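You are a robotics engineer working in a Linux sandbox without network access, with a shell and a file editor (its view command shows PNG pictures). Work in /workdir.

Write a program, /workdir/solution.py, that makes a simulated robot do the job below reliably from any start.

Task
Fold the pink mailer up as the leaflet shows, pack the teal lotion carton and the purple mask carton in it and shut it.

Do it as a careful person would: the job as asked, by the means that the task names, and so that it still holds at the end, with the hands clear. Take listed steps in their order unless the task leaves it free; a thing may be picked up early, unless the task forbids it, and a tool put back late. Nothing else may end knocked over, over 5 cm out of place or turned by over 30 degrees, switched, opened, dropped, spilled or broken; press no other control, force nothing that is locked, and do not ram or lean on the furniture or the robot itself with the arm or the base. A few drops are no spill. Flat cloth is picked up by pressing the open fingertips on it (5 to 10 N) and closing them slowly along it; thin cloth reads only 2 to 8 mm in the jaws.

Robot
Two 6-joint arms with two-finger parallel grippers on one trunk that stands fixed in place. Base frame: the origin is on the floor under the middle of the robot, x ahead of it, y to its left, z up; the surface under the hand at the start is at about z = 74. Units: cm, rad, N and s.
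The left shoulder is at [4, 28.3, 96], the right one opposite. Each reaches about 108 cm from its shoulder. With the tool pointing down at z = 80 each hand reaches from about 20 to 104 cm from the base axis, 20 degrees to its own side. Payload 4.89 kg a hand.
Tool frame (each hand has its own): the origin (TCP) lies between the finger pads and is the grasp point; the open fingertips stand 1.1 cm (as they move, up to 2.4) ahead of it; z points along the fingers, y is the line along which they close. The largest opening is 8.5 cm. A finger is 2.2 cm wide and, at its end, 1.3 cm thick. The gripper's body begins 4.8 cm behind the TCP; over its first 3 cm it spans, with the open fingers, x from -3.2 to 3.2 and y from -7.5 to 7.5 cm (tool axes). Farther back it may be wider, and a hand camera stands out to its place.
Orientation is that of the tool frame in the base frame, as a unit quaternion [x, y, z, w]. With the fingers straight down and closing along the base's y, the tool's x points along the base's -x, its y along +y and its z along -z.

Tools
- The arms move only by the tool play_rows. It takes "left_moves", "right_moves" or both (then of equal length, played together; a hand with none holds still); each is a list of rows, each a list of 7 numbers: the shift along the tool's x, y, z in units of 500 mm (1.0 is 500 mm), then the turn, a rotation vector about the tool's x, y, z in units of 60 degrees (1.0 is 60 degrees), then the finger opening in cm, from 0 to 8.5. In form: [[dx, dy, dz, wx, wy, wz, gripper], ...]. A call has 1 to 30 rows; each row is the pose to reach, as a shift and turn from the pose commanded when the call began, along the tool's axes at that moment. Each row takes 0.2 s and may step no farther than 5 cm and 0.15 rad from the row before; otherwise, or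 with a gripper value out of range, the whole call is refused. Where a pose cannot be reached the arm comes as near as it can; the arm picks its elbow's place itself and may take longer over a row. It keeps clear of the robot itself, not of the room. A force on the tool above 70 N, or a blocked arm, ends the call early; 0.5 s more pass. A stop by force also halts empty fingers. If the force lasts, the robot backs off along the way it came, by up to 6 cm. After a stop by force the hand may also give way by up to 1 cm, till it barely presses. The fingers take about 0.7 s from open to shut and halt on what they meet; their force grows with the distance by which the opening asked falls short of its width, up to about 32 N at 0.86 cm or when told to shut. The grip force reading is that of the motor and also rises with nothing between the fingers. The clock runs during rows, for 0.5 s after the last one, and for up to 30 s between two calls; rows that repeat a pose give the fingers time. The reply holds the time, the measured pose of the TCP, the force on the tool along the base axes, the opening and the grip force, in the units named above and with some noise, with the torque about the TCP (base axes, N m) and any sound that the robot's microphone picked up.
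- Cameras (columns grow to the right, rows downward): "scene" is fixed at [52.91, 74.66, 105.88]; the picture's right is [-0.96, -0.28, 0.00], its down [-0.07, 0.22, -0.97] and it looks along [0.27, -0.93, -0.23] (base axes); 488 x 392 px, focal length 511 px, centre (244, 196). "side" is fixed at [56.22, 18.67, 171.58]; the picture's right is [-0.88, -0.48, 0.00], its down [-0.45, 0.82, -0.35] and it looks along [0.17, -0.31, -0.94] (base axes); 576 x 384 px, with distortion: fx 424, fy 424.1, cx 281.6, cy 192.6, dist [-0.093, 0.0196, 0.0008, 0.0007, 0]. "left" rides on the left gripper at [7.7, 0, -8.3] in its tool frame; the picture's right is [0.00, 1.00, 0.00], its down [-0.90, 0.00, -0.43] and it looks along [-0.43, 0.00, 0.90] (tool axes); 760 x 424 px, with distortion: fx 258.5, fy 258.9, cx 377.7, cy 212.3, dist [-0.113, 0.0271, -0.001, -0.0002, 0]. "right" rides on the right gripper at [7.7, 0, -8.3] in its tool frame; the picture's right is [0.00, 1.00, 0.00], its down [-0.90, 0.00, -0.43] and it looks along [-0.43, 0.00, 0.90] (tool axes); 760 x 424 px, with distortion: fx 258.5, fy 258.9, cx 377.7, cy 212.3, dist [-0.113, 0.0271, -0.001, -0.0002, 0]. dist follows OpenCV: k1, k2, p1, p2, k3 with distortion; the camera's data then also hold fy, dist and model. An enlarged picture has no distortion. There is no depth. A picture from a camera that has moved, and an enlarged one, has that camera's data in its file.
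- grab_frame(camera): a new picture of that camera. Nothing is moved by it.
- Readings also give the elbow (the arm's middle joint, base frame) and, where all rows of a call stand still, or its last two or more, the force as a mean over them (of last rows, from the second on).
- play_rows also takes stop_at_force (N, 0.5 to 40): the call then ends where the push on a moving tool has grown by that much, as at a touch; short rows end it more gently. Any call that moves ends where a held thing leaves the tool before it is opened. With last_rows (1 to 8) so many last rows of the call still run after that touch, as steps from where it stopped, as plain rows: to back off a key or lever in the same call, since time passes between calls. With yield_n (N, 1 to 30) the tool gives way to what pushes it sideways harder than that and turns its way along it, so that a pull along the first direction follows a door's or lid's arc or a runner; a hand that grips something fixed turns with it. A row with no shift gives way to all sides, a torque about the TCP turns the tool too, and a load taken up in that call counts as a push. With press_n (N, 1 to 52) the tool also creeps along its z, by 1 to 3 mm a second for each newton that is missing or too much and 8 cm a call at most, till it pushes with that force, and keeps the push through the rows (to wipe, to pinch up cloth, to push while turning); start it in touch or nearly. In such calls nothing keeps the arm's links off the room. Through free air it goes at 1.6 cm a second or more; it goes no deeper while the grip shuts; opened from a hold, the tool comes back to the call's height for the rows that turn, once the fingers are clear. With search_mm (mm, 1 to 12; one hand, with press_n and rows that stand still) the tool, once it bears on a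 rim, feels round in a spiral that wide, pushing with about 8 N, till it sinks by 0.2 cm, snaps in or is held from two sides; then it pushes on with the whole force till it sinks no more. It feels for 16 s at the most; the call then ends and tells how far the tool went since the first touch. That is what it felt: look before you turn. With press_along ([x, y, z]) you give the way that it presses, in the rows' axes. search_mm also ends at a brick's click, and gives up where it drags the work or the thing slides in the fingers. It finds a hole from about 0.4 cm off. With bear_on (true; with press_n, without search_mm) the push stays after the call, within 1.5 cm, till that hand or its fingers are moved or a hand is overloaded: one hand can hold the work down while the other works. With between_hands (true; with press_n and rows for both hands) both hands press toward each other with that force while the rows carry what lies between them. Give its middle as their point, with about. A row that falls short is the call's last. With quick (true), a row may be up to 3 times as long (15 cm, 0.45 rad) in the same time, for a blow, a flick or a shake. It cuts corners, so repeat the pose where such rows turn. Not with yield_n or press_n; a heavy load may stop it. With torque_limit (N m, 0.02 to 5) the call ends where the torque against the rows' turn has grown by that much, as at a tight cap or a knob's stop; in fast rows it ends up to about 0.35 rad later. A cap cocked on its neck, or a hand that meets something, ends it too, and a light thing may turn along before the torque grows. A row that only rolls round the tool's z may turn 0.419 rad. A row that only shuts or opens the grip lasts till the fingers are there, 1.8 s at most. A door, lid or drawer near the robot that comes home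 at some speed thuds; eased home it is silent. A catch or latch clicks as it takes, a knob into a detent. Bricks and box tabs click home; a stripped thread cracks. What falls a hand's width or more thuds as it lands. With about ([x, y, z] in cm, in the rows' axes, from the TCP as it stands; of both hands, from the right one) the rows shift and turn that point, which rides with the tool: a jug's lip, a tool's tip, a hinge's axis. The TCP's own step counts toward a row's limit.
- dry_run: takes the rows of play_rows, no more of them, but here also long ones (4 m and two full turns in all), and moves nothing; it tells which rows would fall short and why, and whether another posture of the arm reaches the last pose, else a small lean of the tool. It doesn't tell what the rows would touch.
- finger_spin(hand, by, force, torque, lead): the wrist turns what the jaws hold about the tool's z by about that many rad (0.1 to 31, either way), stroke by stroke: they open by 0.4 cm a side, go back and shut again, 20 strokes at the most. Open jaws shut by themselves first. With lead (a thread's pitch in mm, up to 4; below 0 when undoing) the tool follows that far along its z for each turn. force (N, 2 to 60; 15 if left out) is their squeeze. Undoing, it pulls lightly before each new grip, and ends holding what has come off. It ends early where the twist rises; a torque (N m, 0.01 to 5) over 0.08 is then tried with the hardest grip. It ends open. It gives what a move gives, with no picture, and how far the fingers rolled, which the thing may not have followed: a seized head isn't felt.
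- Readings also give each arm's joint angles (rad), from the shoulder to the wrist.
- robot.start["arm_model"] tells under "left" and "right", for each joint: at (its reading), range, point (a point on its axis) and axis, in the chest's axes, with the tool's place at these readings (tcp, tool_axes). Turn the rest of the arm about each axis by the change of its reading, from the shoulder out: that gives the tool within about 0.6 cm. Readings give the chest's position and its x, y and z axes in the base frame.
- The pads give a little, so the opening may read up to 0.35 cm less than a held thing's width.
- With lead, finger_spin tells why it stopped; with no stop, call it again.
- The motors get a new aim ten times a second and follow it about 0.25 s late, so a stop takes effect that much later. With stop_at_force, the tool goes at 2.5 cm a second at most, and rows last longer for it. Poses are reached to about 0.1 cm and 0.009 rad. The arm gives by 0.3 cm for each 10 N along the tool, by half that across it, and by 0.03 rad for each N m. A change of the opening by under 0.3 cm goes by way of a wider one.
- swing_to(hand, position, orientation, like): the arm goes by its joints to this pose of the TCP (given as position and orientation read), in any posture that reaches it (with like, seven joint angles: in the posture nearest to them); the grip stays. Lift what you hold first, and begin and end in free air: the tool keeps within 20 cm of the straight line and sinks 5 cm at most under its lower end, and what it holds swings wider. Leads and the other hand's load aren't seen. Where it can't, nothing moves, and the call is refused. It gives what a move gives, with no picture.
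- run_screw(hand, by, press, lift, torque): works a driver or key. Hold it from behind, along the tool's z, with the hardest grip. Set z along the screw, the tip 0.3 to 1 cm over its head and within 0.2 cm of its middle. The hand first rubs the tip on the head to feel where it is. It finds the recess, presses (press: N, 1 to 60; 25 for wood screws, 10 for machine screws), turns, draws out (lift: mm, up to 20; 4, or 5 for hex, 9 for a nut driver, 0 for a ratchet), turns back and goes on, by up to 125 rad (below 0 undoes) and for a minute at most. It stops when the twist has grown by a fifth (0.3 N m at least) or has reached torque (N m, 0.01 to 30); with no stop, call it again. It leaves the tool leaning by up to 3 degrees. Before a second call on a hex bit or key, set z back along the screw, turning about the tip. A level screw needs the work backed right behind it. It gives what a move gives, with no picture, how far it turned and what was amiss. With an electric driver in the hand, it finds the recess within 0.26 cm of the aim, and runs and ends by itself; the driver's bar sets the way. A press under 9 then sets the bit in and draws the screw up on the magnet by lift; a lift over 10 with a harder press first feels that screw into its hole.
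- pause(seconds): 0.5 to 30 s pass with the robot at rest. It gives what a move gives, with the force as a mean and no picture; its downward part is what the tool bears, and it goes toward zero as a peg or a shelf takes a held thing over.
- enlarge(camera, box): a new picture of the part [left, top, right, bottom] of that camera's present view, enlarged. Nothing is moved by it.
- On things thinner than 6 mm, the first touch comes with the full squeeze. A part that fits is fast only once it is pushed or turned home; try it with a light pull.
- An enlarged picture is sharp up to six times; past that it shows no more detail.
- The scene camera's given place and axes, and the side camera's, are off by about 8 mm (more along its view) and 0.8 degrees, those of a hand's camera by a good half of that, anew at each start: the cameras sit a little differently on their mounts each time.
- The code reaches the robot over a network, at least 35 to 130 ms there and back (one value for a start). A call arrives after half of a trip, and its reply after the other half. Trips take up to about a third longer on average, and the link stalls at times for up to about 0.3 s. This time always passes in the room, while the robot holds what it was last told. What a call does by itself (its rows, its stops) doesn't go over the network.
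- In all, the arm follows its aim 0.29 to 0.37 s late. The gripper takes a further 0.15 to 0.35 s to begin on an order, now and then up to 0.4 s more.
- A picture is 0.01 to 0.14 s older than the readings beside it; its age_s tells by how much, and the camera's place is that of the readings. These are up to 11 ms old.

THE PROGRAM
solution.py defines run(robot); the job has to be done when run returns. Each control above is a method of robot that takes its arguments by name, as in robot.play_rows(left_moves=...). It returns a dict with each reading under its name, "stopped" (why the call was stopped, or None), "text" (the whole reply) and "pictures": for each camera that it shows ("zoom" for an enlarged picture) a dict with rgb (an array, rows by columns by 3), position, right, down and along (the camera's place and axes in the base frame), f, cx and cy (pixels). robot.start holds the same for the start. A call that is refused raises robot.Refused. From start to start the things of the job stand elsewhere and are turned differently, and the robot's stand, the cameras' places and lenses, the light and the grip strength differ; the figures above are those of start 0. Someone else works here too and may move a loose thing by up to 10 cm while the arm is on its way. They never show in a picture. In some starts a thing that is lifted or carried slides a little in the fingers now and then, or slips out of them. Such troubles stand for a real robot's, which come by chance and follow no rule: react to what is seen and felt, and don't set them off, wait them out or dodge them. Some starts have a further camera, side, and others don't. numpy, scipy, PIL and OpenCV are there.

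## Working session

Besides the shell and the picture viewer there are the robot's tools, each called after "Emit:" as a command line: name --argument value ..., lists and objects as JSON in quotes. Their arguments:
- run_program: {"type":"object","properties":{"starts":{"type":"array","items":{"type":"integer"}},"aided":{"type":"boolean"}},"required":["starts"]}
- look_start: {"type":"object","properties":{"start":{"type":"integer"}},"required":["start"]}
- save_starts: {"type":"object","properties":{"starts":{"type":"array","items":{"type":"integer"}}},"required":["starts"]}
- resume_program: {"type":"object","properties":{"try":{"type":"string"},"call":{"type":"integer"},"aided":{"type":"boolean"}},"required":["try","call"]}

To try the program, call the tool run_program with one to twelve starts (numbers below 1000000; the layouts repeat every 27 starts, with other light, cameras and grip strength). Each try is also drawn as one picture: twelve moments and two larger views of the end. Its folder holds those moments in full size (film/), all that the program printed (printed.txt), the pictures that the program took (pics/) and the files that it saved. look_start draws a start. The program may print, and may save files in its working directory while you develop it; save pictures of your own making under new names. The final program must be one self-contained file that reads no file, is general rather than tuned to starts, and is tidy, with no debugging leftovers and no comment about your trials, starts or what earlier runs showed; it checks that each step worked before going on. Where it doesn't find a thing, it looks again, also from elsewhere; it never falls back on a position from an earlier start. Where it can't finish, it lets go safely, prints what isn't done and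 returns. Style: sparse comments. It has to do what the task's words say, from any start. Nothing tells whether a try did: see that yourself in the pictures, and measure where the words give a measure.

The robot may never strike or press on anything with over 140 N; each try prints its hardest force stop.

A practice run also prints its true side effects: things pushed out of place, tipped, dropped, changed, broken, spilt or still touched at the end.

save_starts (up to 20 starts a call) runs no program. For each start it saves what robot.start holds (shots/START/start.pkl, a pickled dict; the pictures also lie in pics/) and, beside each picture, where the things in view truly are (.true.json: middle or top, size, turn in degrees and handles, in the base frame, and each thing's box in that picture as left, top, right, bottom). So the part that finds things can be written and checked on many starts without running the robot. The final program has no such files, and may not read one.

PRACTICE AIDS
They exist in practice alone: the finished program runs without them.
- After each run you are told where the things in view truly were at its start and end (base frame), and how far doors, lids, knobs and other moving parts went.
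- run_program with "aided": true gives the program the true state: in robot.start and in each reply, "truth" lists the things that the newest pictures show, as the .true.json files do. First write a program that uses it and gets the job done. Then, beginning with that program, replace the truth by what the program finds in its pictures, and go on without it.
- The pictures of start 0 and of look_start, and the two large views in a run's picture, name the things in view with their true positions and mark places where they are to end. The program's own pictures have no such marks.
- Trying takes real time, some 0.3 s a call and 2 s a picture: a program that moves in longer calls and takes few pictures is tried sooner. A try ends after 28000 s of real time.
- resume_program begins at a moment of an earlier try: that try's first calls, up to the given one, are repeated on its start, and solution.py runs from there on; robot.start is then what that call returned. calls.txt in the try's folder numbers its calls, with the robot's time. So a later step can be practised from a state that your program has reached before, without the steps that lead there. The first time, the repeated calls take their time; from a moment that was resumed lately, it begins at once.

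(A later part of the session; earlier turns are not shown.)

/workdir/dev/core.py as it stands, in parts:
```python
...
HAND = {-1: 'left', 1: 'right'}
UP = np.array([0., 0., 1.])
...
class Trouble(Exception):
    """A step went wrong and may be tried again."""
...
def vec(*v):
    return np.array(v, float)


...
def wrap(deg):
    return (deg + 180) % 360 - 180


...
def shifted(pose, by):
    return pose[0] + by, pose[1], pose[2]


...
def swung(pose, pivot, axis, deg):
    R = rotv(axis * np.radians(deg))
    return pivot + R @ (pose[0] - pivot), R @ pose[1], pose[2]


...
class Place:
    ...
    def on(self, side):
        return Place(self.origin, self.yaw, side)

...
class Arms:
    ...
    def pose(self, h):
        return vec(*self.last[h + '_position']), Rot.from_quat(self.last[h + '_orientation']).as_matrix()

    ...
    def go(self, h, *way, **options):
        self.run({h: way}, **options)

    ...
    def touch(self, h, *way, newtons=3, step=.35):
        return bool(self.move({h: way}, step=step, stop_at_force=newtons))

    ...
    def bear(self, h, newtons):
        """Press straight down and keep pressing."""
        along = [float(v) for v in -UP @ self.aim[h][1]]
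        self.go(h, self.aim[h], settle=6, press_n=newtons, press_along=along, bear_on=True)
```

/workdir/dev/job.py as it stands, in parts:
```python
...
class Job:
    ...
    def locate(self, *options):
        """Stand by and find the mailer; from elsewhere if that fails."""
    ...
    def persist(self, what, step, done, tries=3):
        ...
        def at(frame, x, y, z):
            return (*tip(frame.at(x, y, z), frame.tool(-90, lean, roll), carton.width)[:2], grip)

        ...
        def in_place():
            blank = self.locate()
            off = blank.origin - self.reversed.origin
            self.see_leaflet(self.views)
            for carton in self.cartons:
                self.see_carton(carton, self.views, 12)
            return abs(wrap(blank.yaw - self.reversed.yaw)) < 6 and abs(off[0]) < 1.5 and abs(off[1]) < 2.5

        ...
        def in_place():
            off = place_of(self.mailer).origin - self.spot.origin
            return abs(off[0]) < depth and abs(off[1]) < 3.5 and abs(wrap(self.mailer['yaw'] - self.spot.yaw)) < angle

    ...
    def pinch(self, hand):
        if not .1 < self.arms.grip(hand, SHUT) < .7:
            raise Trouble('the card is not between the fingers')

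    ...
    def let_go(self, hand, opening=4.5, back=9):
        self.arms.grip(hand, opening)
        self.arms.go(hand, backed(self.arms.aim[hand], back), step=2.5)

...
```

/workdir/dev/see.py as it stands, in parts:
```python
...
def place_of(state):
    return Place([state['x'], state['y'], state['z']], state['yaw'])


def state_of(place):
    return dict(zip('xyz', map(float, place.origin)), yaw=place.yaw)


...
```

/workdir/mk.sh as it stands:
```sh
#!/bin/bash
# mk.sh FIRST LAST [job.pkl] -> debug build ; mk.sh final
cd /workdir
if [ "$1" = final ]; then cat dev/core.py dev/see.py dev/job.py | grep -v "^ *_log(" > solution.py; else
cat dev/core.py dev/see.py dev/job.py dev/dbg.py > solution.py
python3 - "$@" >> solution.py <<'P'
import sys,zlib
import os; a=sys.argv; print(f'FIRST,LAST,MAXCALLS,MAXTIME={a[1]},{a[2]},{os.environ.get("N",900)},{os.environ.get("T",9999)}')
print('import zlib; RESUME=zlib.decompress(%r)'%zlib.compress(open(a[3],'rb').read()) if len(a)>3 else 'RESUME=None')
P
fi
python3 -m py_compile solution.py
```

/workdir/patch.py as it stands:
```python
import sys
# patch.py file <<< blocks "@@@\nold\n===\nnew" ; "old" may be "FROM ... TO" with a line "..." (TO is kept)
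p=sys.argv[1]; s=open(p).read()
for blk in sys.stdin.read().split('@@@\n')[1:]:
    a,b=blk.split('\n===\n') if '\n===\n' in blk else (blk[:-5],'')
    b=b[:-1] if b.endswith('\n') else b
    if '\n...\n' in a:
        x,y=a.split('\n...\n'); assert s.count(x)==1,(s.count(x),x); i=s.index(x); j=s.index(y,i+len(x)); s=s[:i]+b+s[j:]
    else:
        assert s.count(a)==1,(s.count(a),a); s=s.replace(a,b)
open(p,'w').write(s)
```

View /workdir/runs/072_start218/film.png

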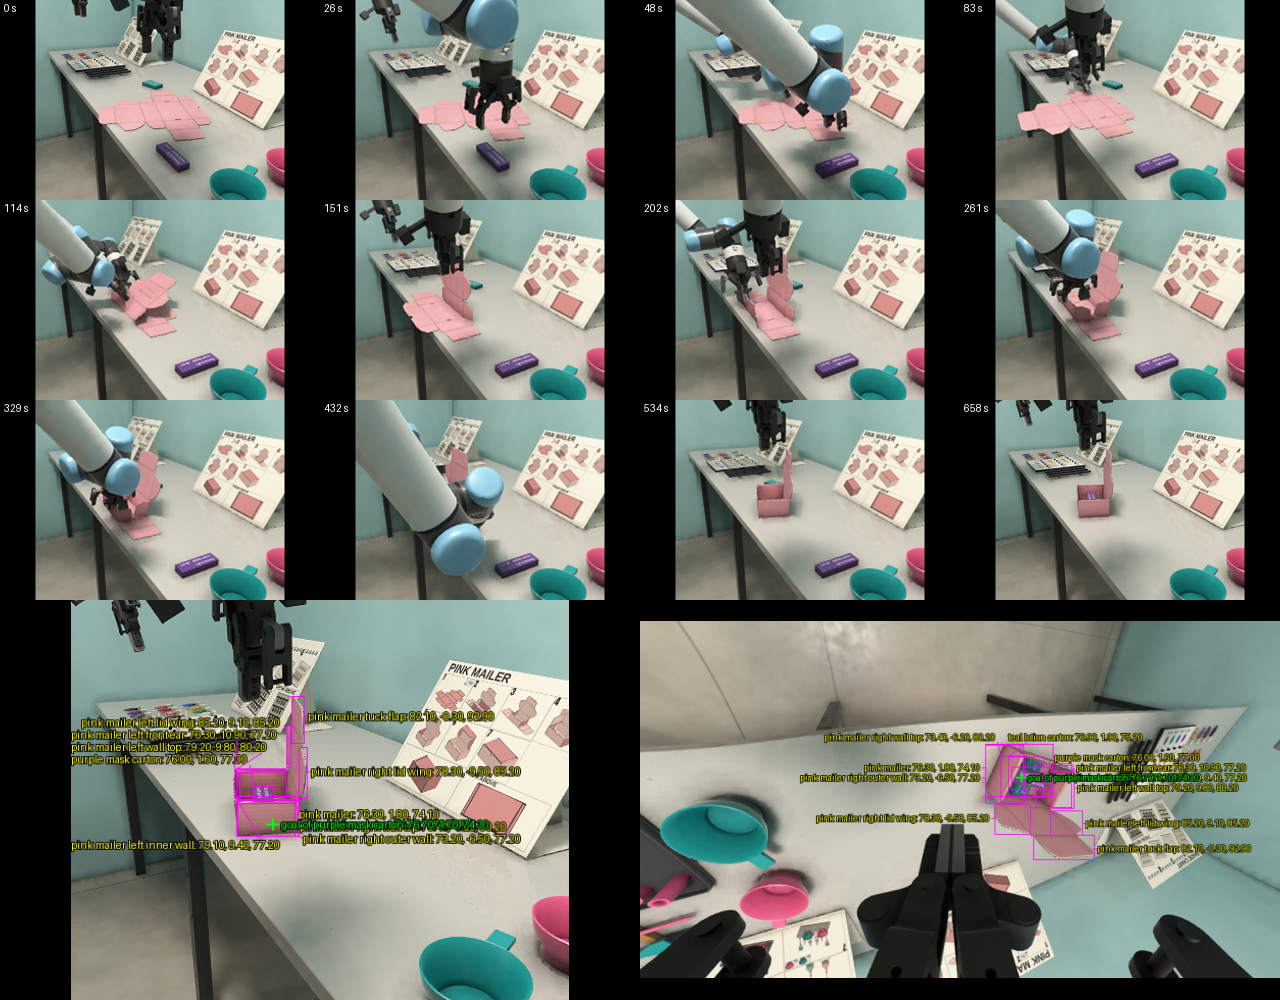

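```bash
cd /workdir; python3 patch.py dev/job.py <<'E'
@@@
            rise = max(self.top + 11 - arms.aim[hand][0][2], 0)
            arms.move({hand: [shifted(arms.aim[hand], rise * UP), shifted(pose, 10 * UP), shifted(pose, 1.5 * UP)]}, step=2)
===
            up = shifted(arms.aim[hand], vec(-1.5, 0, max(self.top + 11 - arms.aim[hand][0][2], 0)))
            aside = shifted(up, vec(0, .7 * (pose[0] - up[0])[1], 0))
            arms.move({hand: [up, aside, shifted(pose, 10 * UP), shifted(pose, 1.5 * UP)]}, step=2)
@@@
        arms.go(hand, at(frame, 17, -1, 8.3), at(frame, 0, -1, 8.3), at(frame, 0, y, 7.8), step=2, carrying=True)
        arms.touch(hand, at(frame, 0, y, z), step=.6)
        if arms.pose(hand)[0][2] > at(frame, 0, y, z + .9)[0][2]:
            raise Trouble(f'the {carton.name} does not go in')
===
        arms.go(hand, at(frame, 17, -1, 8.3), at(frame, 0, -1, 8.3), step=2, carrying=True)
        for shift in (0, -.7, .5, -1.3):
            arms.go(hand, at(frame, 0, y + shift, 7.8), step=2, carrying=True)
            arms.touch(hand, at(frame, 0, y + shift, 4.6), at(frame, 0, y, z), step=.6)
            if arms.pose(hand)[0][2] < at(frame, 0, y, z + .9)[0][2]:
                break
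        else:
            raise Trouble(f'the {carton.name} does not go in')
@@@
    def put_in_place(self, depth=3.5, angle=9):
===
    def drag(self):
        """Slide the mailer into place by its upright front wall."""
        arms, box = self.arms, place_of(self.mailer)
        side, turn = 1 if box.origin[1] > self.spot.origin[1] else -1, wrap(self.spot.yaw - box.yaw)
        hand = HAND[-side]
        self.pinch_front(side, 0, 3.9, 2.8)
        by = self.spot.origin + vec(1, 0, 0) - box.origin
        way = [shifted(swung(arms.aim[hand], box.origin, UP, turn * t), by * [t, t, 0]) for t in np.linspace(0, 1, 5)]
        arms.go(hand, *way, step=1, turn=.06, settle=1, carrying=True)
        self.mailer.update(state_of(self.spot))
        self.let_go(hand, 2.5)

    def put_in_place(self, depth=3.5, angle=9):
@@@
            self.persist('carry the mailer into place', self.carry, lambda: self.locate() and in_place(), 4)
===
            move = self.drag if self.mailer.get('front', 0) > 80 else self.carry
            self.persist('bring the mailer into place', move, lambda: self.locate() and in_place(), 4)
@@@
    def hold_front(self, side, slack=3., height=2.8, opening=4.5):
        """The hand opposite the working side pinches the front wall and presses the box down."""
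        box = self.put_in_place()
        arms, frame, hand = self.arms, box.on(side), HAND[-side]
===
    def pinch_front(self, side, slack, height, opening):
        box = place_of(self.mailer)
        arms, frame, hand = self.arms, box.on(side), HAND[-side]
@@@
        self.pinch(hand)
        arms.bear(hand, 14)
===
        self.pinch(hand)

    def hold_front(self, side, slack=3., height=2.8, opening=4.5):
        """The hand opposite the working side pinches the front wall and presses the box down."""
        self.put_in_place()
        self.pinch_front(side, slack, height, opening)
        self.arms.bear(HAND[-side], 14)
E
cat dev/dbg.py | cut -c1-220 | sed -n '40,77p'; grep -n "TEAL\b.*=\|PURPLE\b.*=" dev/see.py; grep -h "put_in" runs/072_start*/log.txt | grep -c STOP
```

```text
def _wrap(name,after):
    old=getattr(Job,name)
    def new(self,*a,**k):
        _Q.clear(); t=_time.time(); r=old(self,*a,**k); after(self,r,a,_time.time()-t); return r
    setattr(Job,name,new)
def _m(self,r,a,dt):
    _log(f'  SEE {r} n{len(a[0])} q{_Q} {dt:.1f}s',_mstr(self.mailer),'\n   TRUE',_tstr(_T))
def _c(self,r,a,dt):
    c=self.cartons[a[0]]; t=_T.get(a[0].name,{})
    _log(f"  SEE {a[0].colour} {r} q{_Q} [{c['x']:.2f} {c['y']:.2f}] {c['yaw']:.1f} TRUE",t.get('centre'),t.get('yaw'))
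_wrap('see_leaflet',lambda s,r,a,dt:_log('  LEAF',r,_Q,s.leaflet and _mstr(s.leaflet),s.catch() and np.round(s.catch(),1))); _wrap('see_mailer',_m); _wrap('see_carton',_c)
_wrap('survey',lambda s,r,a,dt:_log('  SURVEY',_Q,_mstr(s.mailer),'edge',round(s.edge,2),'centre',s.spot.origin[1],*[c.mount for c in s.cameras.values()]))
def _snap(job,h):
    job.robot.grab_frame(camera='scene'); v=job.look(h); st,q=_fit(MAILER,v,job.mailer,looseness(job.mailer))
    return f'  SNAP #{_CALLS[0]} q{q:.2f} {_mstr(st)} TRUE {_tstr(_T)}'
_print=print; _NP=[0]
def print(*a,**k):
    _print(*a,**k)
    if 'file' not in k: _print('PRINT',*a,file=_LOG)
def _save(job,k):
    d={n:v for n,v in job.__dict__.items() if n in('top','mailer','edge','clutter','leaflet','home')}
    d['cams']={h:(c.mount,c.white) for h,c in job.cameras.items()}; d['cartons']={c.colour:v for c,v in job.cartons.items()}
    d['spot']=job.spot and (job.spot.origin,job.reversed.origin); _pickle.dump(d,open(f'job{k}.pkl','wb'))
_run=run
def run(robot):
    steps=Job.steps
    def some(job):
        if RESUME:
            d=_pickle.loads(RESUME); cams=d.pop('cams'); job.__dict__.update(d)
            for h,(m,w) in cams.items(): job.cameras[h].mount,job.cameras[h].white=m,w
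            job.cartons={c:d['cartons'][c.colour] for c in (TEAL,PURPLE) if c.colour in d['cartons']}
            job.spot,job.reversed=Place(d['spot'][0],-90),Place(d['spot'][1],90); job.locate()
        for k,(what,step) in enumerate(steps(job)):
            if FIRST<=k<=LAST:
                _save(job,k); _log(f'=== step {k} {what} after call {_CALLS[0]}'); yield what,step
        _save(job,LAST+1)
    Job.steps=some
    _run(_Spy(robot))
109:TEAL = Carton('teal lotion carton', 'teal', 10, 9, 5, 1.8)
110:PURPLE = Carton('purple mask carton', 'purple', 0, 11, 3.4, 1.9)
7
```

```bash
cd /workdir; for s in 217 218 219 224 226 227 231 232 235 240 241 242; do echo "== $s: $(grep -c 'carry:' runs/072_start$s/log.txt) carry calls; clicks $(grep -ci click runs/072_start$s/log.txt)"; grep "put_in:893\|put_in:894" runs/072_start$s/log.txt | sed -E 's/ (F|L|rfe|lfe|lbe|rbe|lo|ro|rt|lt|li|ri|lw|rw)=-?[0-9]+//g; s/[lr]F\[[^]]*\]g[0-9.]+//g' | cut -c1-190 | grep "894"; done; grep -B6 "met something" runs/072_start231/log.txt | sed -E 's/ (B|F|L|rfe|lfe|lbe|rbe|lo|ro|rt|lt|li|ri|lw|rw)=-?[0-9]+//g' | cut -c1-220
```

```text
== 217: 6 carry calls; clicks 2
#249 t528 put_in:894 l[67.8  0.4 76.9]   | [67.6, 0.2, 74.1] -95 t0 B=87 teal[68.0, 0.4, 75.2]175t0 purp[77.7, -28.0, 74.9]-180t0  
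#268 t560 put_in:894 r[66.5  0.3 80.3]   | [67.6, 0.2, 74.1] -95 t0 B=87 teal[68.0, 0.4, 75.2]175t0 purp[67.1, 0.0, 78.8]-95t20  
== 218: 10 carry calls; clicks 2
#236 t522 put_in:894 l[73.3  0.8 82.8]   | [73.1, 0.5, 74.1] -93 t0 B=86 teal[74.0, 0.7, 81.1]177t1 purp[74.9, -40.1, 74.9]180t0  STOP stopped in row 4 (left hand): the force on the tool cha
#258 t564 put_in:894 l[76.3  2.1 76.9]   | [76.3, 1.8, 74.1] -110 t0 B=86 teal[76.9, 1.9, 75.2]160t0 purp[74.9, -40.1, 74.9]180t0  
#277 t594 put_in:894 r[75.3  2.2 80.1]   | [76.3, 1.8, 74.1] -110 t0 B=86 teal[76.9, 1.9, 75.2]160t0 purp[75.8, 1.7, 78.5]-111t20  
== 219: 6 carry calls; clicks 2
#244 t517 put_in:894 l[72.3  2.4 77. ]   | [72.3, 2.0, 74.1] -92 t0 B=86 teal[72.7, 2.3, 75.2]178t0 purp[88.9, -24.1, 74.9]-180t0  STOP stopped in row 12 (left hand): the force on the tool c
#263 t549 put_in:894 r[71.   1.9 80.3]   | [72.3, 2.0, 74.1] -92 t0 B=86 teal[72.7, 2.3, 75.2]178t0 purp[71.7, 1.7, 78.6]-93t20  
== 224: 6 carry calls; clicks 2
#285 t596 put_in:894 l[62.8 -0.  77. ]   | [62.8, -0.4, 74.1] -88 t0 B=86 teal[63.3, 0.0, 75.2]-178t0 purp[75.8, -33.1, 74.9]-32t0  STOP stopped in row 12 (left hand): the force on the tool 
#304 t630 put_in:894 r[61.6 -0.6 80.3]   | [62.8, -0.4, 74.1] -88 t0 B=86 teal[63.3, 0.0, 75.2]-178t0 purp[62.2, -0.8, 78.7]92t20  
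== 226: 6 carry calls; clicks 2
#290 t592 put_in:894 l[67.6 -0.2 77.1]   | [67.5, -0.4, 74.1] -85 t0 B=86 teal[67.8, -0.3, 75.2]-175t0 purp[89.3, -35.1, 74.9]-132t0  STOP stopped in row 12 (left hand): the force on the too
#309 t624 put_in:894 r[66.5 -0.6 80.2]   | [67.5, -0.4, 74.1] -85 t0 B=86 teal[67.8, -0.3, 75.2]-175t0 purp[67.1, -0.8, 78.6]-85t20  
== 227: 6 carry calls; clicks 2
#232 t520 put_in:894 l[62.6  0.4 76.9]   | [62.6, 0.1, 74.1] -93 t0 B=86 teal[63.1, 0.4, 75.2]177t0 purp[80.7, -28.1, 74.9]-23t0  STOP stopped in row 12 (left hand): the force on the tool ch
#251 t553 put_in:894 r[61.3  0.  80.2]   | [62.6, 0.1, 74.2] -93 t0 B=86 teal[63.1, 0.4, 75.2]177t0 purp[61.9, -0.2, 78.6]88t20  
== 231: 6 carry calls; clicks 2
#207 t467 put_in:894 l[62.7  2.5 77.1]   | [62.5, 2.3, 74.1] -92 t0 B=86 teal[63.0, 2.5, 75.2]177t0 purp[74.6, -27.3, 74.9]51t0  STOP stopped in row 12 (left hand): the force on the tool cha
#239 t519 put_in:894 r[61.2  2.3 80.4]   | [62.5, 2.3, 74.1] -92 t0 B=86 teal[63.0, 2.5, 75.2]177t0 purp[61.8, 2.2, 78.8]87t20  
== 232: 6 carry calls; clicks 2
#261 t576 put_in:894 l[67.5  0.1 76.9]   | [67.2, -0.2, 74.1] -87 t0 B=84 teal[67.7, 0.1, 75.2]-177t0 purp[77.8, -36.2, 74.9]44t0  
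#280 t608 put_in:894 r[66.1 -0.4 80.1]   | [67.2, -0.2, 74.1] -87 t0 B=84 teal[67.7, 0.1, 75.2]-177t0 purp[66.7, -0.5, 78.6]93t20  
== 235: 6 carry calls; clicks 2
#265 t582 put_in:894 l[67.7  2.9 76.9]   | [67.4, 2.7, 74.1] -92 t0 B=86 teal[67.9, 2.9, 75.2]178t0 purp[77.6, -30.0, 74.9]0t0  
#284 t616 put_in:894 r[66.2  2.6 80.3]   | [67.4, 2.7, 74.1] -92 t0 B=86 teal[67.9, 2.9, 75.2]178t0 purp[66.7, 2.2, 78.8]88t20  
== 240: 6 carry calls; clicks 2
#253 t555 put_in:894 l[63.4  2.9 77.1]   | [63.2, 2.6, 74.2] -95 t0 B=86 teal[63.6, 2.9, 75.3]-5t0 purp[77.2, -24.0, 74.9]-180t0  
#272 t587 put_in:894 r[62.   2.6 80.2]   | [63.2, 2.6, 74.2] -95 t0 B=86 teal[63.6, 2.9, 75.2]-5t0 purp[62.6, 2.2, 78.6]-95t20  
== 241: 6 carry calls; clicks 2
#283 t613 put_in:894 l[61.9 -1.  77. ]   | [61.7, -1.3, 74.1] -86 t0 B=86 teal[61.9, -1.0, 75.2]-176t0 purp[76.6, -46.1, 74.9]0t0  STOP stopped in row 12 (left hand): the force on the tool c
#302 t647 put_in:894 r[60.4 -1.3 80.3]   | [61.7, -1.3, 74.1] -86 t0 B=86 teal[61.9, -1.0, 75.2]-176t0 purp[61.0, -1.6, 78.7]95t20  
== 242: 6 carry calls; clicks 2
#267 t586 put_in:894 l[67.7 -1.4 76.7]   | [67.6, -1.4, 74.1] -86 t0 B=86 teal[67.9, -1.3, 75.3]4t0 purp[77.0, -34.5, 74.9]-178t0  
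#286 t618 put_in:894 r[66.3 -1.8 80.2]   | [67.6, -1.4, 74.1] -86 t0 B=86 teal[67.9, -1.3, 75.2]4t0 purp[66.9, -1.7, 78.7]-87t19  
  SEE purple True q[0.74] [74.63 -27.08] 50.7 TRUE [74.6, -27.3, 74.9] 51.0
#216 dry choose_grasp:798 right_moves every row is in reach
#217 t483 pick:810 r[ 74.6 -26.9  85.8] lF[0. 0. 0.]g0.00 rF[ 0. -0. -0.]g6.43 | [62.5, 2.3, 74.1] -92 t0 teal[63.0, 2.5, 75.2]177t0 purp[74.6, -27.3, 74.9]51t0  
  SEE purple True q[0.87] [74.76 -27.18] 51.1 TRUE [74.6, -27.3, 74.9] 51.0
#219 t484 pick:817 r[ 74.8 -27.1  79.7] lF[-0.  0.  0.]g0.00 rF[ 0. -0. -0.]g6.43 | [62.5, 2.3, 74.1] -92 t0 teal[63.0, 2.5, 75.2]177t0 purp[73.7, -21.4, 74.9]52t0  
#220 t486 pick:818 r[ 74.8 -27.1  77.6] lF[1. 1. 0.]g0.00 rF[-0. -0.  2.]g6.46 | [62.5, 2.3, 74.1] -92 t0 teal[63.0, 2.5, 75.2]177t0 purp[73.5, -20.2, 74.9]52t0  STOP stopped in row 3 (right hand): the force on the tool 
PRINT pack the purple mask carton: the right hand met something unexpected
```

```bash
cd /workdir; N=2500 T=1800 ./mk.sh 0 11 && timeout 200 python3 t25.py 2>&1 | tail -2; sed -i 's/def put_in_place(self, depth=3.5, angle=9)/def put_in_place(self, depth=2.1, angle=4.5)/; s/for shift in (0, -.7, .5, -1.3):/for shift in (0.8, .1, .5, -1.3):/' solution.py; grep -c "depth=2.1\|(0.8, .1" solution.py
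```

```text
6 SystemExit() 127.20000000000002
ears ok
2
```

Emit:
run_program --starts '[216,221,222,223,225,228,229,233,236,183,238,239]' --aided true

```text
start 216: the program ran to its end; ended at 1030 s after 499 calls; force stops 0; side effects: none; picture: runs/073_start216/film.png
truly, at the start (base frame, cm): pink mailer middle [77.7, -6.1, 74.3], turned -59.0 degrees; teal lotion carton middle [76.9, 20.4, 74.9], turned -165.0 degrees; pink mailer inside top [78.0, -5.9, 74.4], turned -59.0 degrees; purple mask carton middle [69.4, -35.1, 74.9], turned -21.0 degrees; pink mailer front wall middle [70.7, -10.4, 74.3], turned to 0.0 degrees (shut 90.0, open 0.0); pink mailer right front ear middle [76.4, -19.5, 74.4], turned to -0.0 degrees (shut 90.0, open 0.0); pink mailer left inner wall middle [68.1, 9.8, 74.2], turned to 0.0 degrees (shut 90.0, open 0.0); pink mailer left wall top middle [69.8, 6.9, 74.2], turned to 0.1 degrees (shut 90.0, open 0.0); pink mailer left front ear middle [65.2, -1.1, 74.2], turned to 0.9 degrees (shut 90.0, open 0.0); pink mailer left outer wall middle [71.5, 4.0, 74.2], turned to 0.7 degrees (shut 90.0, open 0.0); teal colour bowl middle [70.3, -53.0, 76.6], turned 20.0 degrees; pink mailer right outer wall middle [83.9, -16.3, 74.4], turned to -0.6 degrees (shut 90.0, open 0.0); pink mailer right wall top middle [85.6, -19.2, 74.4], turned to -0.2 degrees (shut 90.0, open 0.0); pink mailer left back ear middle [79.0, 7.2, 74.2], turned to 0.9 degrees (shut 90.0, open 0.0); pink mailer right inner wall middle [87.3, -22.0, 74.4], turned to -0.1 degrees (shut 90.0, open 0.0)
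truly, at the end (base frame, cm): pink mailer middle [66.8, 0.0, 74.1], turned -90.0 degrees; teal lotion carton middle [67.0, 0.2, 75.2], turned -179.0 degrees; pink mailer inside top [67.2, 0.0, 74.3], turned -90.0 degrees; purple mask carton middle [66.7, -0.4, 77.0], turned 92.0 degrees; pink mailer left wall top middle [66.8, 8.5, 80.2], turned to 93.4 degrees (shut 90.0, open 0.0); pink mailer right wall top middle [66.7, -8.5, 80.2], turned to 94.4 degrees (shut 90.0, open 0.0); pink mailer right front ear middle [63.8, -8.5, 77.1], turned to 89.4 degrees (shut 90.0, open 0.0); pink mailer left front ear middle [63.8, 8.5, 77.1], turned to 89.5 degrees (shut 90.0, open 0.0); pink mailer left outer wall middle [66.8, 8.9, 77.2], turned to 89.6 degrees (shut 90.0, open 0.0); pink mailer right outer wall middle [66.7, -8.8, 77.2], turned to 89.6 degrees (shut 90.0, open 0.0); pink mailer left inner wall middle [66.8, 8.2, 77.2], turned to 85.9 degrees (shut 90.0, open 0.0); pink mailer right inner wall middle [66.7, -8.1, 77.2], turned to 84.9 degrees (shut 90.0, open 0.0); pink mailer left lid wing middle [66.9, 7.4, 77.8], turned to 97.4 degrees (shut 90.0, open 0.0); pink mailer right lid wing middle [66.9, -7.3, 77.8], turned to 99.3 degrees (shut 90.0, open 0.0); pink mailer left back ear middle [69.6, 8.5, 77.0], turned to 89.5 degrees (shut 90.0, open 0.0); pink mailer right back ear middle [69.6, -8.5, 77.0], turned to 89.5 degrees (shut 90.0, open 0.0)
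truly, parts that move: pink mailer front wall turns from 90 (shut) to 0 (open) degrees: 0 at the start, 0 to 148.6 on the way, 89.5 at the end; pink mailer right front ear turns from 90 (shut) to 0 (open) degrees: -0 at the start, -28 to 158.5 on the way, 89.4 at the end; pink mailer left inner wall turns from 90 (shut) to 0 (open) degrees: 0 at the start, -0.1 to 109 on the way, 85.9 at the end; pink mailer left wall top turns from 90 (shut) to 0 (open) degrees: 0.1 at the start, -0.2 to 98.1 on the way, 93.4 at the end; pink mailer left front ear turns from 90 (shut) to 0 (open) degrees: 0.9 at the start, -28 to 160.5 on the way, 89.5 at the end; pink mailer left outer wall turns from 90 (shut) to 0 (open) degrees: 0.7 at the start, -0.7 to 90.5 on the way, 89.6 at the end; pink mailer right outer wall turns from 90 (shut) to 0 (open) degrees: -0.6 at the start, -1.6 to 90.5 on the way, 89.6 at the end; pink mailer right wall top turns from 90 (shut) to 0 (open) degrees: -0.2 at the start, -0.2 to 98.5 on the way, 94.4 at the end
The mailer is folded, packed and shut.

start 221: the program ran to its end; ended at 734 s after 320 calls; force stops 0; side effects: none; picture: runs/073_start221/film.png
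truly, at the start (base frame, cm): pink mailer middle [76.1, -19.8, 74.1], turned 76.0 degrees; teal lotion carton middle [84.9, 19.5, 74.9], turned -20.0 degrees; pink mailer inside top [75.7, -19.7, 74.3], turned 76.0 degrees; purple mask carton middle [84.9, -42.8, 74.9], turned -107.0 degrees; teal colour bowl middle [65.3, -58.0, 76.6], turned 20.0 degrees; pink mailer left lid wing middle [58.0, -25.7, 74.1], turned to 0.0 degrees (shut 90.0, open 0.0); pink mailer left back ear middle [65.7, -28.4, 74.1], turned to 0.0 degrees (shut 90.0, open 0.0); pink mailer left inner wall middle [71.7, -37.9, 74.1], turned to -0.0 degrees (shut 90.0, open 0.0); pink mailer left wall top middle [72.5, -34.7, 74.1], turned to -0.0 degrees (shut 90.0, open 0.0); pink mailer left outer wall middle [73.3, -31.4, 74.1], turned to -0.0 degrees (shut 90.0, open 0.0); pink mailer lid middle [60.3, -16.0, 74.1], turned to -0.0 degrees (shut 90.0, open 0.0); pink mailer tuck flap middle [52.9, -14.2, 74.1], turned to -0.0 degrees (shut 90.0, open 0.0); clamp bar middle [73.0, 48.2, 75.4], turned 0.0 degrees; clamp bar middle [73.0, 44.0, 75.4], turned 0.0 degrees; pink mailer back wall middle [68.1, -17.9, 74.1], turned to -0.0 degrees (shut 90.0, open 0.0); bar rest middle [73.0, 44.0, 74.5], turned 0.0 degrees
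truly, at the end (base frame, cm): pink mailer middle [62.5, -2.0, 74.1], turned -90.0 degrees; teal lotion carton middle [62.6, -1.9, 75.2], turned 1.0 degrees; pink mailer inside top [62.9, -2.0, 74.3], turned -90.0 degrees; purple mask carton middle [63.0, -2.4, 77.0], turned -86.0 degrees; pink mailer right wall top middle [62.6, -10.5, 80.2], turned to 93.9 degrees (shut 90.0, open 0.0); pink mailer left wall top middle [62.4, 6.5, 80.2], turned to 94.1 degrees (shut 90.0, open 0.0); pink mailer right front ear middle [59.7, -10.5, 77.1], turned to 89.4 degrees (shut 90.0, open 0.0); pink mailer left front ear middle [59.5, 6.5, 77.1], turned to 89.5 degrees (shut 90.0, open 0.0); pink mailer right outer wall middle [62.6, -10.8, 77.2], turned to 89.6 degrees (shut 90.0, open 0.0); pink mailer left outer wall middle [62.4, 6.9, 77.2], turned to 89.6 degrees (shut 90.0, open 0.0); pink mailer right inner wall middle [62.6, -10.1, 77.2], turned to 85.4 degrees (shut 90.0, open 0.0); pink mailer left inner wall middle [62.4, 6.1, 77.2], turned to 85.2 degrees (shut 90.0, open 0.0); pink mailer right lid wing middle [62.7, -9.3, 77.8], turned to 100.1 degrees (shut 90.0, open 0.0); pink mailer left lid wing middle [62.6, 5.4, 77.8], turned to 97.7 degrees (shut 90.0, open 0.0); pink mailer right back ear middle [65.4, -10.5, 77.0], turned to 89.5 degrees (shut 90.0, open 0.0); pink mailer left back ear middle [65.3, 6.5, 77.0], turned to 89.5 degrees (shut 90.0, open 0.0)
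truly, parts that move: pink mailer left lid wing turns from 90 (shut) to 0 (open) degrees: 0 at the start, 0 to 169 on the way, 97.7 at the end; pink mailer left back ear turns from 90 (shut) to 0 (open) degrees: 0 at the start, -27.8 to 153.2 on the way, 89.5 at the end; pink mailer left inner wall turns from 90 (shut) to 0 (open) degrees: -0 at the start, -0 to 109.3 on the way, 85.2 at the end; pink mailer left wall top turns from 90 (shut) to 0 (open) degrees: -0 at the start, -0.4 to 98.9 on the way, 94.1 at the end; pink mailer left outer wall turns from 90 (shut) to 0 (open) degrees: -0 at the start, -0.2 to 90.4 on the way, 89.6 at the end; pink mailer lid turns from 90 (shut) to 0 (open) degrees: -0 at the start, -4.3 to 91.7 on the way, 91.7 at the end; pink mailer tuck flap turns from 90 (shut) to 0 (open) degrees: -0 at the start, -0.5 to 112.9 on the way, 87.9 at the end; pink mailer back wall turns from 90 (shut) to 0 (open) degrees: -0 at the start, -0 to 148.3 on the way, 90.8 at the end
The mailer is folded, packed and shut.

start 222: the program ran to its end; ended at 1013 s after 505 calls; force stops 0; side effects: none; picture: runs/073_start222/film.png
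truly, at the start (base frame, cm): pink mailer middle [69.4, -6.4, 74.2], turned -95.0 degrees; teal lotion carton middle [64.9, 23.5, 74.9], turned 62.0 degrees; pink mailer inside top [69.8, -6.4, 74.4], turned -95.0 degrees; purple mask carton middle [83.8, -29.3, 74.9], turned 132.0 degrees; pink mailer right inner wall middle [67.7, -24.9, 74.2], turned to 0.1 degrees (shut 90.0, open 0.0); pink mailer right wall top middle [68.0, -21.6, 74.2], turned to 0.1 degrees (shut 90.0, open 0.0); pink mailer right outer wall middle [68.3, -18.2, 74.2], turned to 0.8 degrees (shut 90.0, open 0.0); pink mailer right front ear middle [60.4, -16.4, 74.2], turned to 0.8 degrees (shut 90.0, open 0.0); pink mailer right back ear middle [76.4, -17.8, 74.2], turned to 1.1 degrees (shut 90.0, open 0.0); pink mailer left inner wall middle [71.0, 12.2, 74.4], turned to -0.1 degrees (shut 90.0, open 0.0); pink mailer left front ear middle [62.3, 5.1, 74.4], turned to -0.0 degrees (shut 90.0, open 0.0); pink mailer left wall top middle [70.7, 8.9, 74.4], turned to -0.1 degrees (shut 90.0, open 0.0); pink mailer front wall middle [61.2, -5.6, 74.2], turned to 0.1 degrees (shut 90.0, open 0.0); pink mailer left outer wall middle [70.4, 5.5, 74.3], turned to -0.4 degrees (shut 90.0, open 0.0); pink mailer right lid wing middle [84.7, -17.7, 74.2], turned to 0.9 degrees (shut 90.0, open 0.0); pink mailer back wall middle [77.5, -7.1, 74.2], turned to -0.1 degrees (shut 90.0, open 0.0)
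truly, at the end (base frame, cm): pink mailer middle [62.9, -1.4, 74.1], turned -90.0 degrees; teal lotion carton middle [63.2, -1.2, 75.2], turned 0.0 degrees; pink mailer inside top [63.3, -1.4, 74.3], turned -90.0 degrees; purple mask carton middle [62.9, -1.9, 77.0], turned -90.0 degrees; pink mailer right wall top middle [62.9, -10.0, 80.2], turned to 94.3 degrees (shut 90.0, open 0.0); pink mailer left wall top middle [62.9, 7.1, 80.2], turned to 94.3 degrees (shut 90.0, open 0.0); pink mailer right front ear middle [60.0, -9.9, 77.0], turned to 89.5 degrees (shut 90.0, open 0.0); pink mailer left front ear middle [60.0, 7.1, 77.0], turned to 89.5 degrees (shut 90.0, open 0.0); pink mailer right outer wall middle [62.9, -10.3, 77.2], turned to 89.6 degrees (shut 90.0, open 0.0); pink mailer left outer wall middle [62.9, 7.4, 77.2], turned to 89.6 degrees (shut 90.0, open 0.0); pink mailer right inner wall middle [62.9, -9.6, 77.2], turned to 85.0 degrees (shut 90.0, open 0.0); pink mailer left inner wall middle [62.9, 6.7, 77.2], turned to 85.0 degrees (shut 90.0, open 0.0); pink mailer right lid wing middle [63.2, -8.8, 77.8], turned to 99.0 degrees (shut 90.0, open 0.0); pink mailer left lid wing middle [63.2, 5.9, 77.8], turned to 99.5 degrees (shut 90.0, open 0.0); pink mailer right back ear middle [65.8, -9.9, 77.1], turned to 89.4 degrees (shut 90.0, open 0.0); pink mailer left back ear middle [65.8, 7.1, 77.1], turned to 89.4 degrees (shut 90.0, open 0.0)
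truly, parts that move: pink mailer right inner wall turns from 90 (shut) to 0 (open) degrees: 0.1 at the start, -0 to 109.7 on the way, 85 at the end; pink mailer right wall top turns from 90 (shut) to 0 (open) degrees: 0.1 at the start, -0.3 to 98.4 on the way, 94.3 at the end; pink mailer right outer wall turns from 90 (shut) to 0 (open) degrees: 0.8 at the start, -1.1 to 90.5 on the way, 89.6 at the end; pink mailer right front ear turns from 90 (shut) to 0 (open) degrees: 0.8 at the start, -27.8 to 160.4 on the way, 89.5 at the end; pink mailer right back ear turns from 90 (shut) to 0 (open) degrees: 1.1 at the start, -27.8 to 153.6 on the way, 89.4 at the end; pink mailer left inner wall turns from 90 (shut) to 0 (open) degrees: -0.1 at the start, -0.2 to 109.4 on the way, 85 at the end; pink mailer left front ear turns from 90 (shut) to 0 (open) degrees: -0 at the start, -27.8 to 154.4 on the way, 89.5 at the end; pink mailer left wall top turns from 90 (shut) to 0 (open) degrees: -0.1 at the start, -0.2 to 98.3 on the way, 94.3 at the end
The mailer is folded, packed and shut.

start 223: the program ran to its end; ended at 848 s after 386 calls; force stops 0; side effects: none; picture: runs/073_start223/film.png
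truly, at the start (base frame, cm): pink mailer middle [69.0, 5.4, 74.1], turned -92.0 degrees; teal lotion carton middle [85.5, 27.0, 74.9], turned -47.0 degrees; pink mailer inside top [69.4, 5.4, 74.3], turned -92.0 degrees; purple mask carton middle [81.1, -21.5, 74.9], turned -8.0 degrees; pink mailer left inner wall middle [69.7, 23.9, 74.1], turned to -0.0 degrees (shut 90.0, open 0.0); pink mailer left wall top middle [69.6, 20.6, 74.1], turned to -0.0 degrees (shut 90.0, open 0.0); clamp bar middle [78.0, 54.8, 75.4], turned 0.0 degrees; pink mailer left outer wall middle [69.5, 17.3, 74.1], turned to -0.0 degrees (shut 90.0, open 0.0); clamp bar middle [78.0, 59.0, 75.4], turned 0.0 degrees; pink mailer left front ear middle [61.4, 16.4, 74.1], turned to -0.0 degrees (shut 90.0, open 0.0); bar rest middle [78.0, 59.0, 74.5], turned 0.0 degrees; pink mailer left back ear middle [77.5, 15.8, 74.1], turned to 0.0 degrees (shut 90.0, open 0.0); clamp bar middle [78.0, 63.2, 75.4], turned 0.0 degrees; pink mailer right inner wall middle [68.3, -13.2, 74.1], turned to -0.0 degrees (shut 90.0, open 0.0); pink mailer right front ear middle [60.5, -5.0, 74.1], turned to -0.0 degrees (shut 90.0, open 0.0); pink mailer left lid wing middle [85.6, 14.6, 74.1], turned to 0.0 degrees (shut 90.0, open 0.0)
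truly, at the end (base frame, cm): pink mailer middle [67.1, 2.1, 74.1], turned -90.0 degrees; teal lotion carton middle [67.3, 2.3, 75.2], turned -1.0 degrees; pink mailer inside top [67.5, 2.1, 74.3], turned -90.0 degrees; purple mask carton middle [66.9, 1.7, 77.0], turned 90.0 degrees; pink mailer left wall top middle [67.2, 10.6, 80.2], turned to 94.2 degrees (shut 90.0, open 0.0); pink mailer right wall top middle [67.1, -6.5, 80.2], turned to 94.1 degrees (shut 90.0, open 0.0); pink mailer left front ear middle [64.2, 10.6, 77.1], turned to 89.4 degrees (shut 90.0, open 0.0); pink mailer right front ear middle [64.2, -6.4, 77.1], turned to 89.7 degrees (shut 90.0, open 0.0); pink mailer left outer wall middle [67.2, 10.9, 77.2], turned to 89.6 degrees (shut 90.0, open 0.0); pink mailer right outer wall middle [67.1, -6.8, 77.2], turned to 89.6 degrees (shut 90.0, open 0.0); pink mailer left inner wall middle [67.2, 10.2, 77.2], turned to 85.1 degrees (shut 90.0, open 0.0); pink mailer left lid wing middle [67.3, 9.5, 77.8], turned to 97.9 degrees (shut 90.0, open 0.0); pink mailer right inner wall middle [67.1, -6.1, 77.2], turned to 85.2 degrees (shut 90.0, open 0.0); pink mailer right lid wing middle [67.2, -5.3, 77.8], turned to 99.2 degrees (shut 90.0, open 0.0); pink mailer left back ear middle [70.0, 10.6, 77.0], turned to 89.5 degrees (shut 90.0, open 0.0); pink mailer right back ear middle [69.9, -6.5, 77.0], turned to 89.5 degrees (shut 90.0, open 0.0)
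truly, parts that move: pink mailer left inner wall turns from 90 (shut) to 0 (open) degrees: -0 at the start, -0 to 110.8 on the way, 85.1 at the end; pink mailer left wall top turns from 90 (shut) to 0 (open) degrees: -0 at the start, -0.2 to 98.7 on the way, 94.2 at the end; pink mailer left outer wall turns from 90 (shut) to 0 (open) degrees: -0 at the start, -0.1 to 90.4 on the way, 89.6 at the end; pink mailer left front ear turns from 90 (shut) to 0 (open) degrees: -0 at the start, -23.2 to 158.4 on the way, 89.4 at the end; pink mailer left back ear turns from 90 (shut) to 0 (open) degrees: 0 at the start, -28.2 to 149.9 on the way, 89.5 at the end; pink mailer right inner wall turns from 90 (shut) to 0 (open) degrees: -0 at the start, -0 to 110.6 on the way, 85.2 at the end; pink mailer right front ear turns from 90 (shut) to 0 (open) degrees: -0 at the start, -23.2 to 161.7 on the way, 89.7 at the end; pink mailer left lid wing turns from 90 (shut) to 0 (open) degrees: 0 at the start, 0 to 168.4 on the way, 97.9 at the end
The mailer is folded, packed and shut.

start 225: the program ran to its end; ended at 863 s after 402 calls; force stops 1, the hardest at 70 N; side effects: none; picture: runs/073_start225/film.png
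truly, at the start (base frame, cm): pink mailer middle [70.0, 9.9, 74.1], turned -53.0 degrees; teal lotion carton middle [65.0, 31.5, 74.9], turned -19.0 degrees; pink mailer inside top [70.3, 10.2, 74.3], turned -53.0 degrees; purple mask carton middle [69.7, -20.4, 74.9], turned -178.0 degrees; pink mailer right front ear middle [70.1, -3.5, 74.1], turned to -0.0 degrees (shut 90.0, open 0.0); pink mailer right inner wall middle [81.3, -4.8, 74.1], turned to -0.0 degrees (shut 90.0, open 0.0); pink mailer right wall top middle [79.3, -2.2, 74.1], turned to -0.0 degrees (shut 90.0, open 0.0); pink mailer right outer wall middle [77.2, 0.5, 74.1], turned to -0.0 degrees (shut 90.0, open 0.0); pink mailer front wall middle [63.5, 5.0, 74.1], turned to 0.0 degrees (shut 90.0, open 0.0); pink mailer left inner wall middle [58.7, 24.7, 74.1], turned to -0.0 degrees (shut 90.0, open 0.0); teal colour bowl middle [65.3, -38.0, 76.6], turned 20.0 degrees; pink mailer left wall top middle [60.7, 22.1, 74.1], turned to -0.0 degrees (shut 90.0, open 0.0); pink mailer left back ear middle [69.8, 23.4, 74.1], turned to 0.0 degrees (shut 90.0, open 0.0); pink colour bowl middle [82.3, -39.0, 76.6], turned -20.0 degrees; pink mailer left outer wall middle [62.7, 19.4, 74.1], turned to -0.0 degrees (shut 90.0, open 0.0); pink mailer right back ear middle [82.9, 6.3, 74.1], turned to 0.0 degrees (shut 90.0, open 0.0)
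truly, at the end (base frame, cm): pink mailer middle [62.0, 7.1, 74.1], turned -90.0 degrees; teal lotion carton middle [62.4, 7.2, 75.2], turned 0.0 degrees; pink mailer inside top [62.4, 7.1, 74.3], turned -90.0 degrees; purple mask carton middle [62.0, 6.6, 77.0], turned -90.0 degrees; pink mailer left wall top middle [62.0, 15.6, 80.2], turned to 90.7 degrees (shut 90.0, open 0.0); pink mailer right wall top middle [62.0, -1.4, 80.2], turned to 92.5 degrees (shut 90.0, open 0.0); pink mailer left front ear middle [59.2, 15.6, 77.0], turned to 89.5 degrees (shut 90.0, open 0.0); pink mailer right front ear middle [59.1, -1.4, 77.0], turned to 89.5 degrees (shut 90.0, open 0.0); pink mailer left outer wall middle [62.0, 15.9, 77.2], turned to 89.5 degrees (shut 90.0, open 0.0); pink mailer right outer wall middle [62.0, -1.8, 77.2], turned to 89.6 degrees (shut 90.0, open 0.0); pink mailer left inner wall middle [62.0, 15.2, 77.3], turned to 88.6 degrees (shut 90.0, open 0.0); pink mailer left lid wing middle [62.4, 14.5, 77.8], turned to 96.5 degrees (shut 90.0, open 0.0); pink mailer right inner wall middle [62.0, -1.1, 77.3], turned to 86.8 degrees (shut 90.0, open 0.0); pink mailer right lid wing middle [62.3, -0.4, 77.8], turned to 94.6 degrees (shut 90.0, open 0.0); pink mailer left back ear middle [65.0, 15.6, 77.1], turned to 89.4 degrees (shut 90.0, open 0.0); pink mailer right back ear middle [64.9, -1.4, 77.1], turned to 89.4 degrees (shut 90.0, open 0.0)
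truly, parts that move: pink mailer right front ear turns from 90 (shut) to 0 (open) degrees: -0 at the start, -27.8 to 157 on the way, 89.5 at the end; pink mailer right inner wall turns from 90 (shut) to 0 (open) degrees: -0 at the start, -0.2 to 107.8 on the way, 86.8 at the end; pink mailer right wall top turns from 90 (shut) to 0 (open) degrees: -0 at the start, -0.2 to 94.2 on the way, 92.5 at the end; pink mailer right outer wall turns from 90 (shut) to 0 (open) degrees: -0 at the start, -0.1 to 90.5 on the way, 89.6 at the end; pink mailer front wall turns from 90 (shut) to 0 (open) degrees: 0 at the start, 0 to 148.6 on the way, 91.2 at the end; pink mailer left inner wall turns from 90 (shut) to 0 (open) degrees: -0 at the start, -0 to 106.3 on the way, 88.6 at the end; pink mailer left wall top turns from 90 (shut) to 0 (open) degrees: -0 at the start, -0.2 to 91.8 on the way, 90.7 at the end; pink mailer left back ear turns from 90 (shut) to 0 (open) degrees: 0 at the start, -29 to 154.1 on the way, 89.4 at the end
pack the teal lotion carton: the left hand met something unexpected
The mailer is folded, packed and shut.

start 228: the program ran to its end; ended at 814 s after 362 calls; force stops 0; side effects: none; picture: runs/073_start228/film.png
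truly, at the start (base frame, cm): pink mailer middle [87.4, -3.6, 74.1], turned 123.0 degrees; teal lotion carton middle [89.0, 19.2, 74.9], turned -26.0 degrees; pink mailer inside top [87.1, -3.8, 74.3], turned 123.0 degrees; purple mask carton middle [87.5, -32.3, 74.9], turned -113.0 degrees; pink mailer tuck flap middle [67.4, -16.6, 74.1], turned to -0.0 degrees (shut 90.0, open 0.0); pink mailer left lid wing middle [79.2, -20.8, 74.1], turned to 0.0 degrees (shut 90.0, open 0.0); pink mailer lid middle [73.8, -12.4, 74.1], turned to -0.0 degrees (shut 90.0, open 0.0); pink mailer right inner wall middle [77.3, 12.0, 74.1], turned to -0.0 degrees (shut 90.0, open 0.0); pink mailer left back ear middle [86.5, -17.0, 74.1], turned to 0.0 degrees (shut 90.0, open 0.0); pink mailer right wall top middle [79.1, 9.2, 74.1], turned to -0.0 degrees (shut 90.0, open 0.0); teal colour bowl middle [80.3, -58.0, 76.6], turned 20.0 degrees; pink mailer back wall middle [80.6, -8.1, 74.1], turned to -0.0 degrees (shut 90.0, open 0.0); pink mailer right back ear middle [74.8, 1.0, 74.1], turned to 0.0 degrees (shut 90.0, open 0.0); pink mailer right outer wall middle [81.0, 6.4, 74.1], turned to -0.0 degrees (shut 90.0, open 0.0); pink mailer right lid wing middle [68.4, -4.1, 74.1], turned to 0.0 degrees (shut 90.0, open 0.0); pink mailer left outer wall middle [93.9, -13.6, 74.1], turned to -0.0 degrees (shut 90.0, open 0.0)
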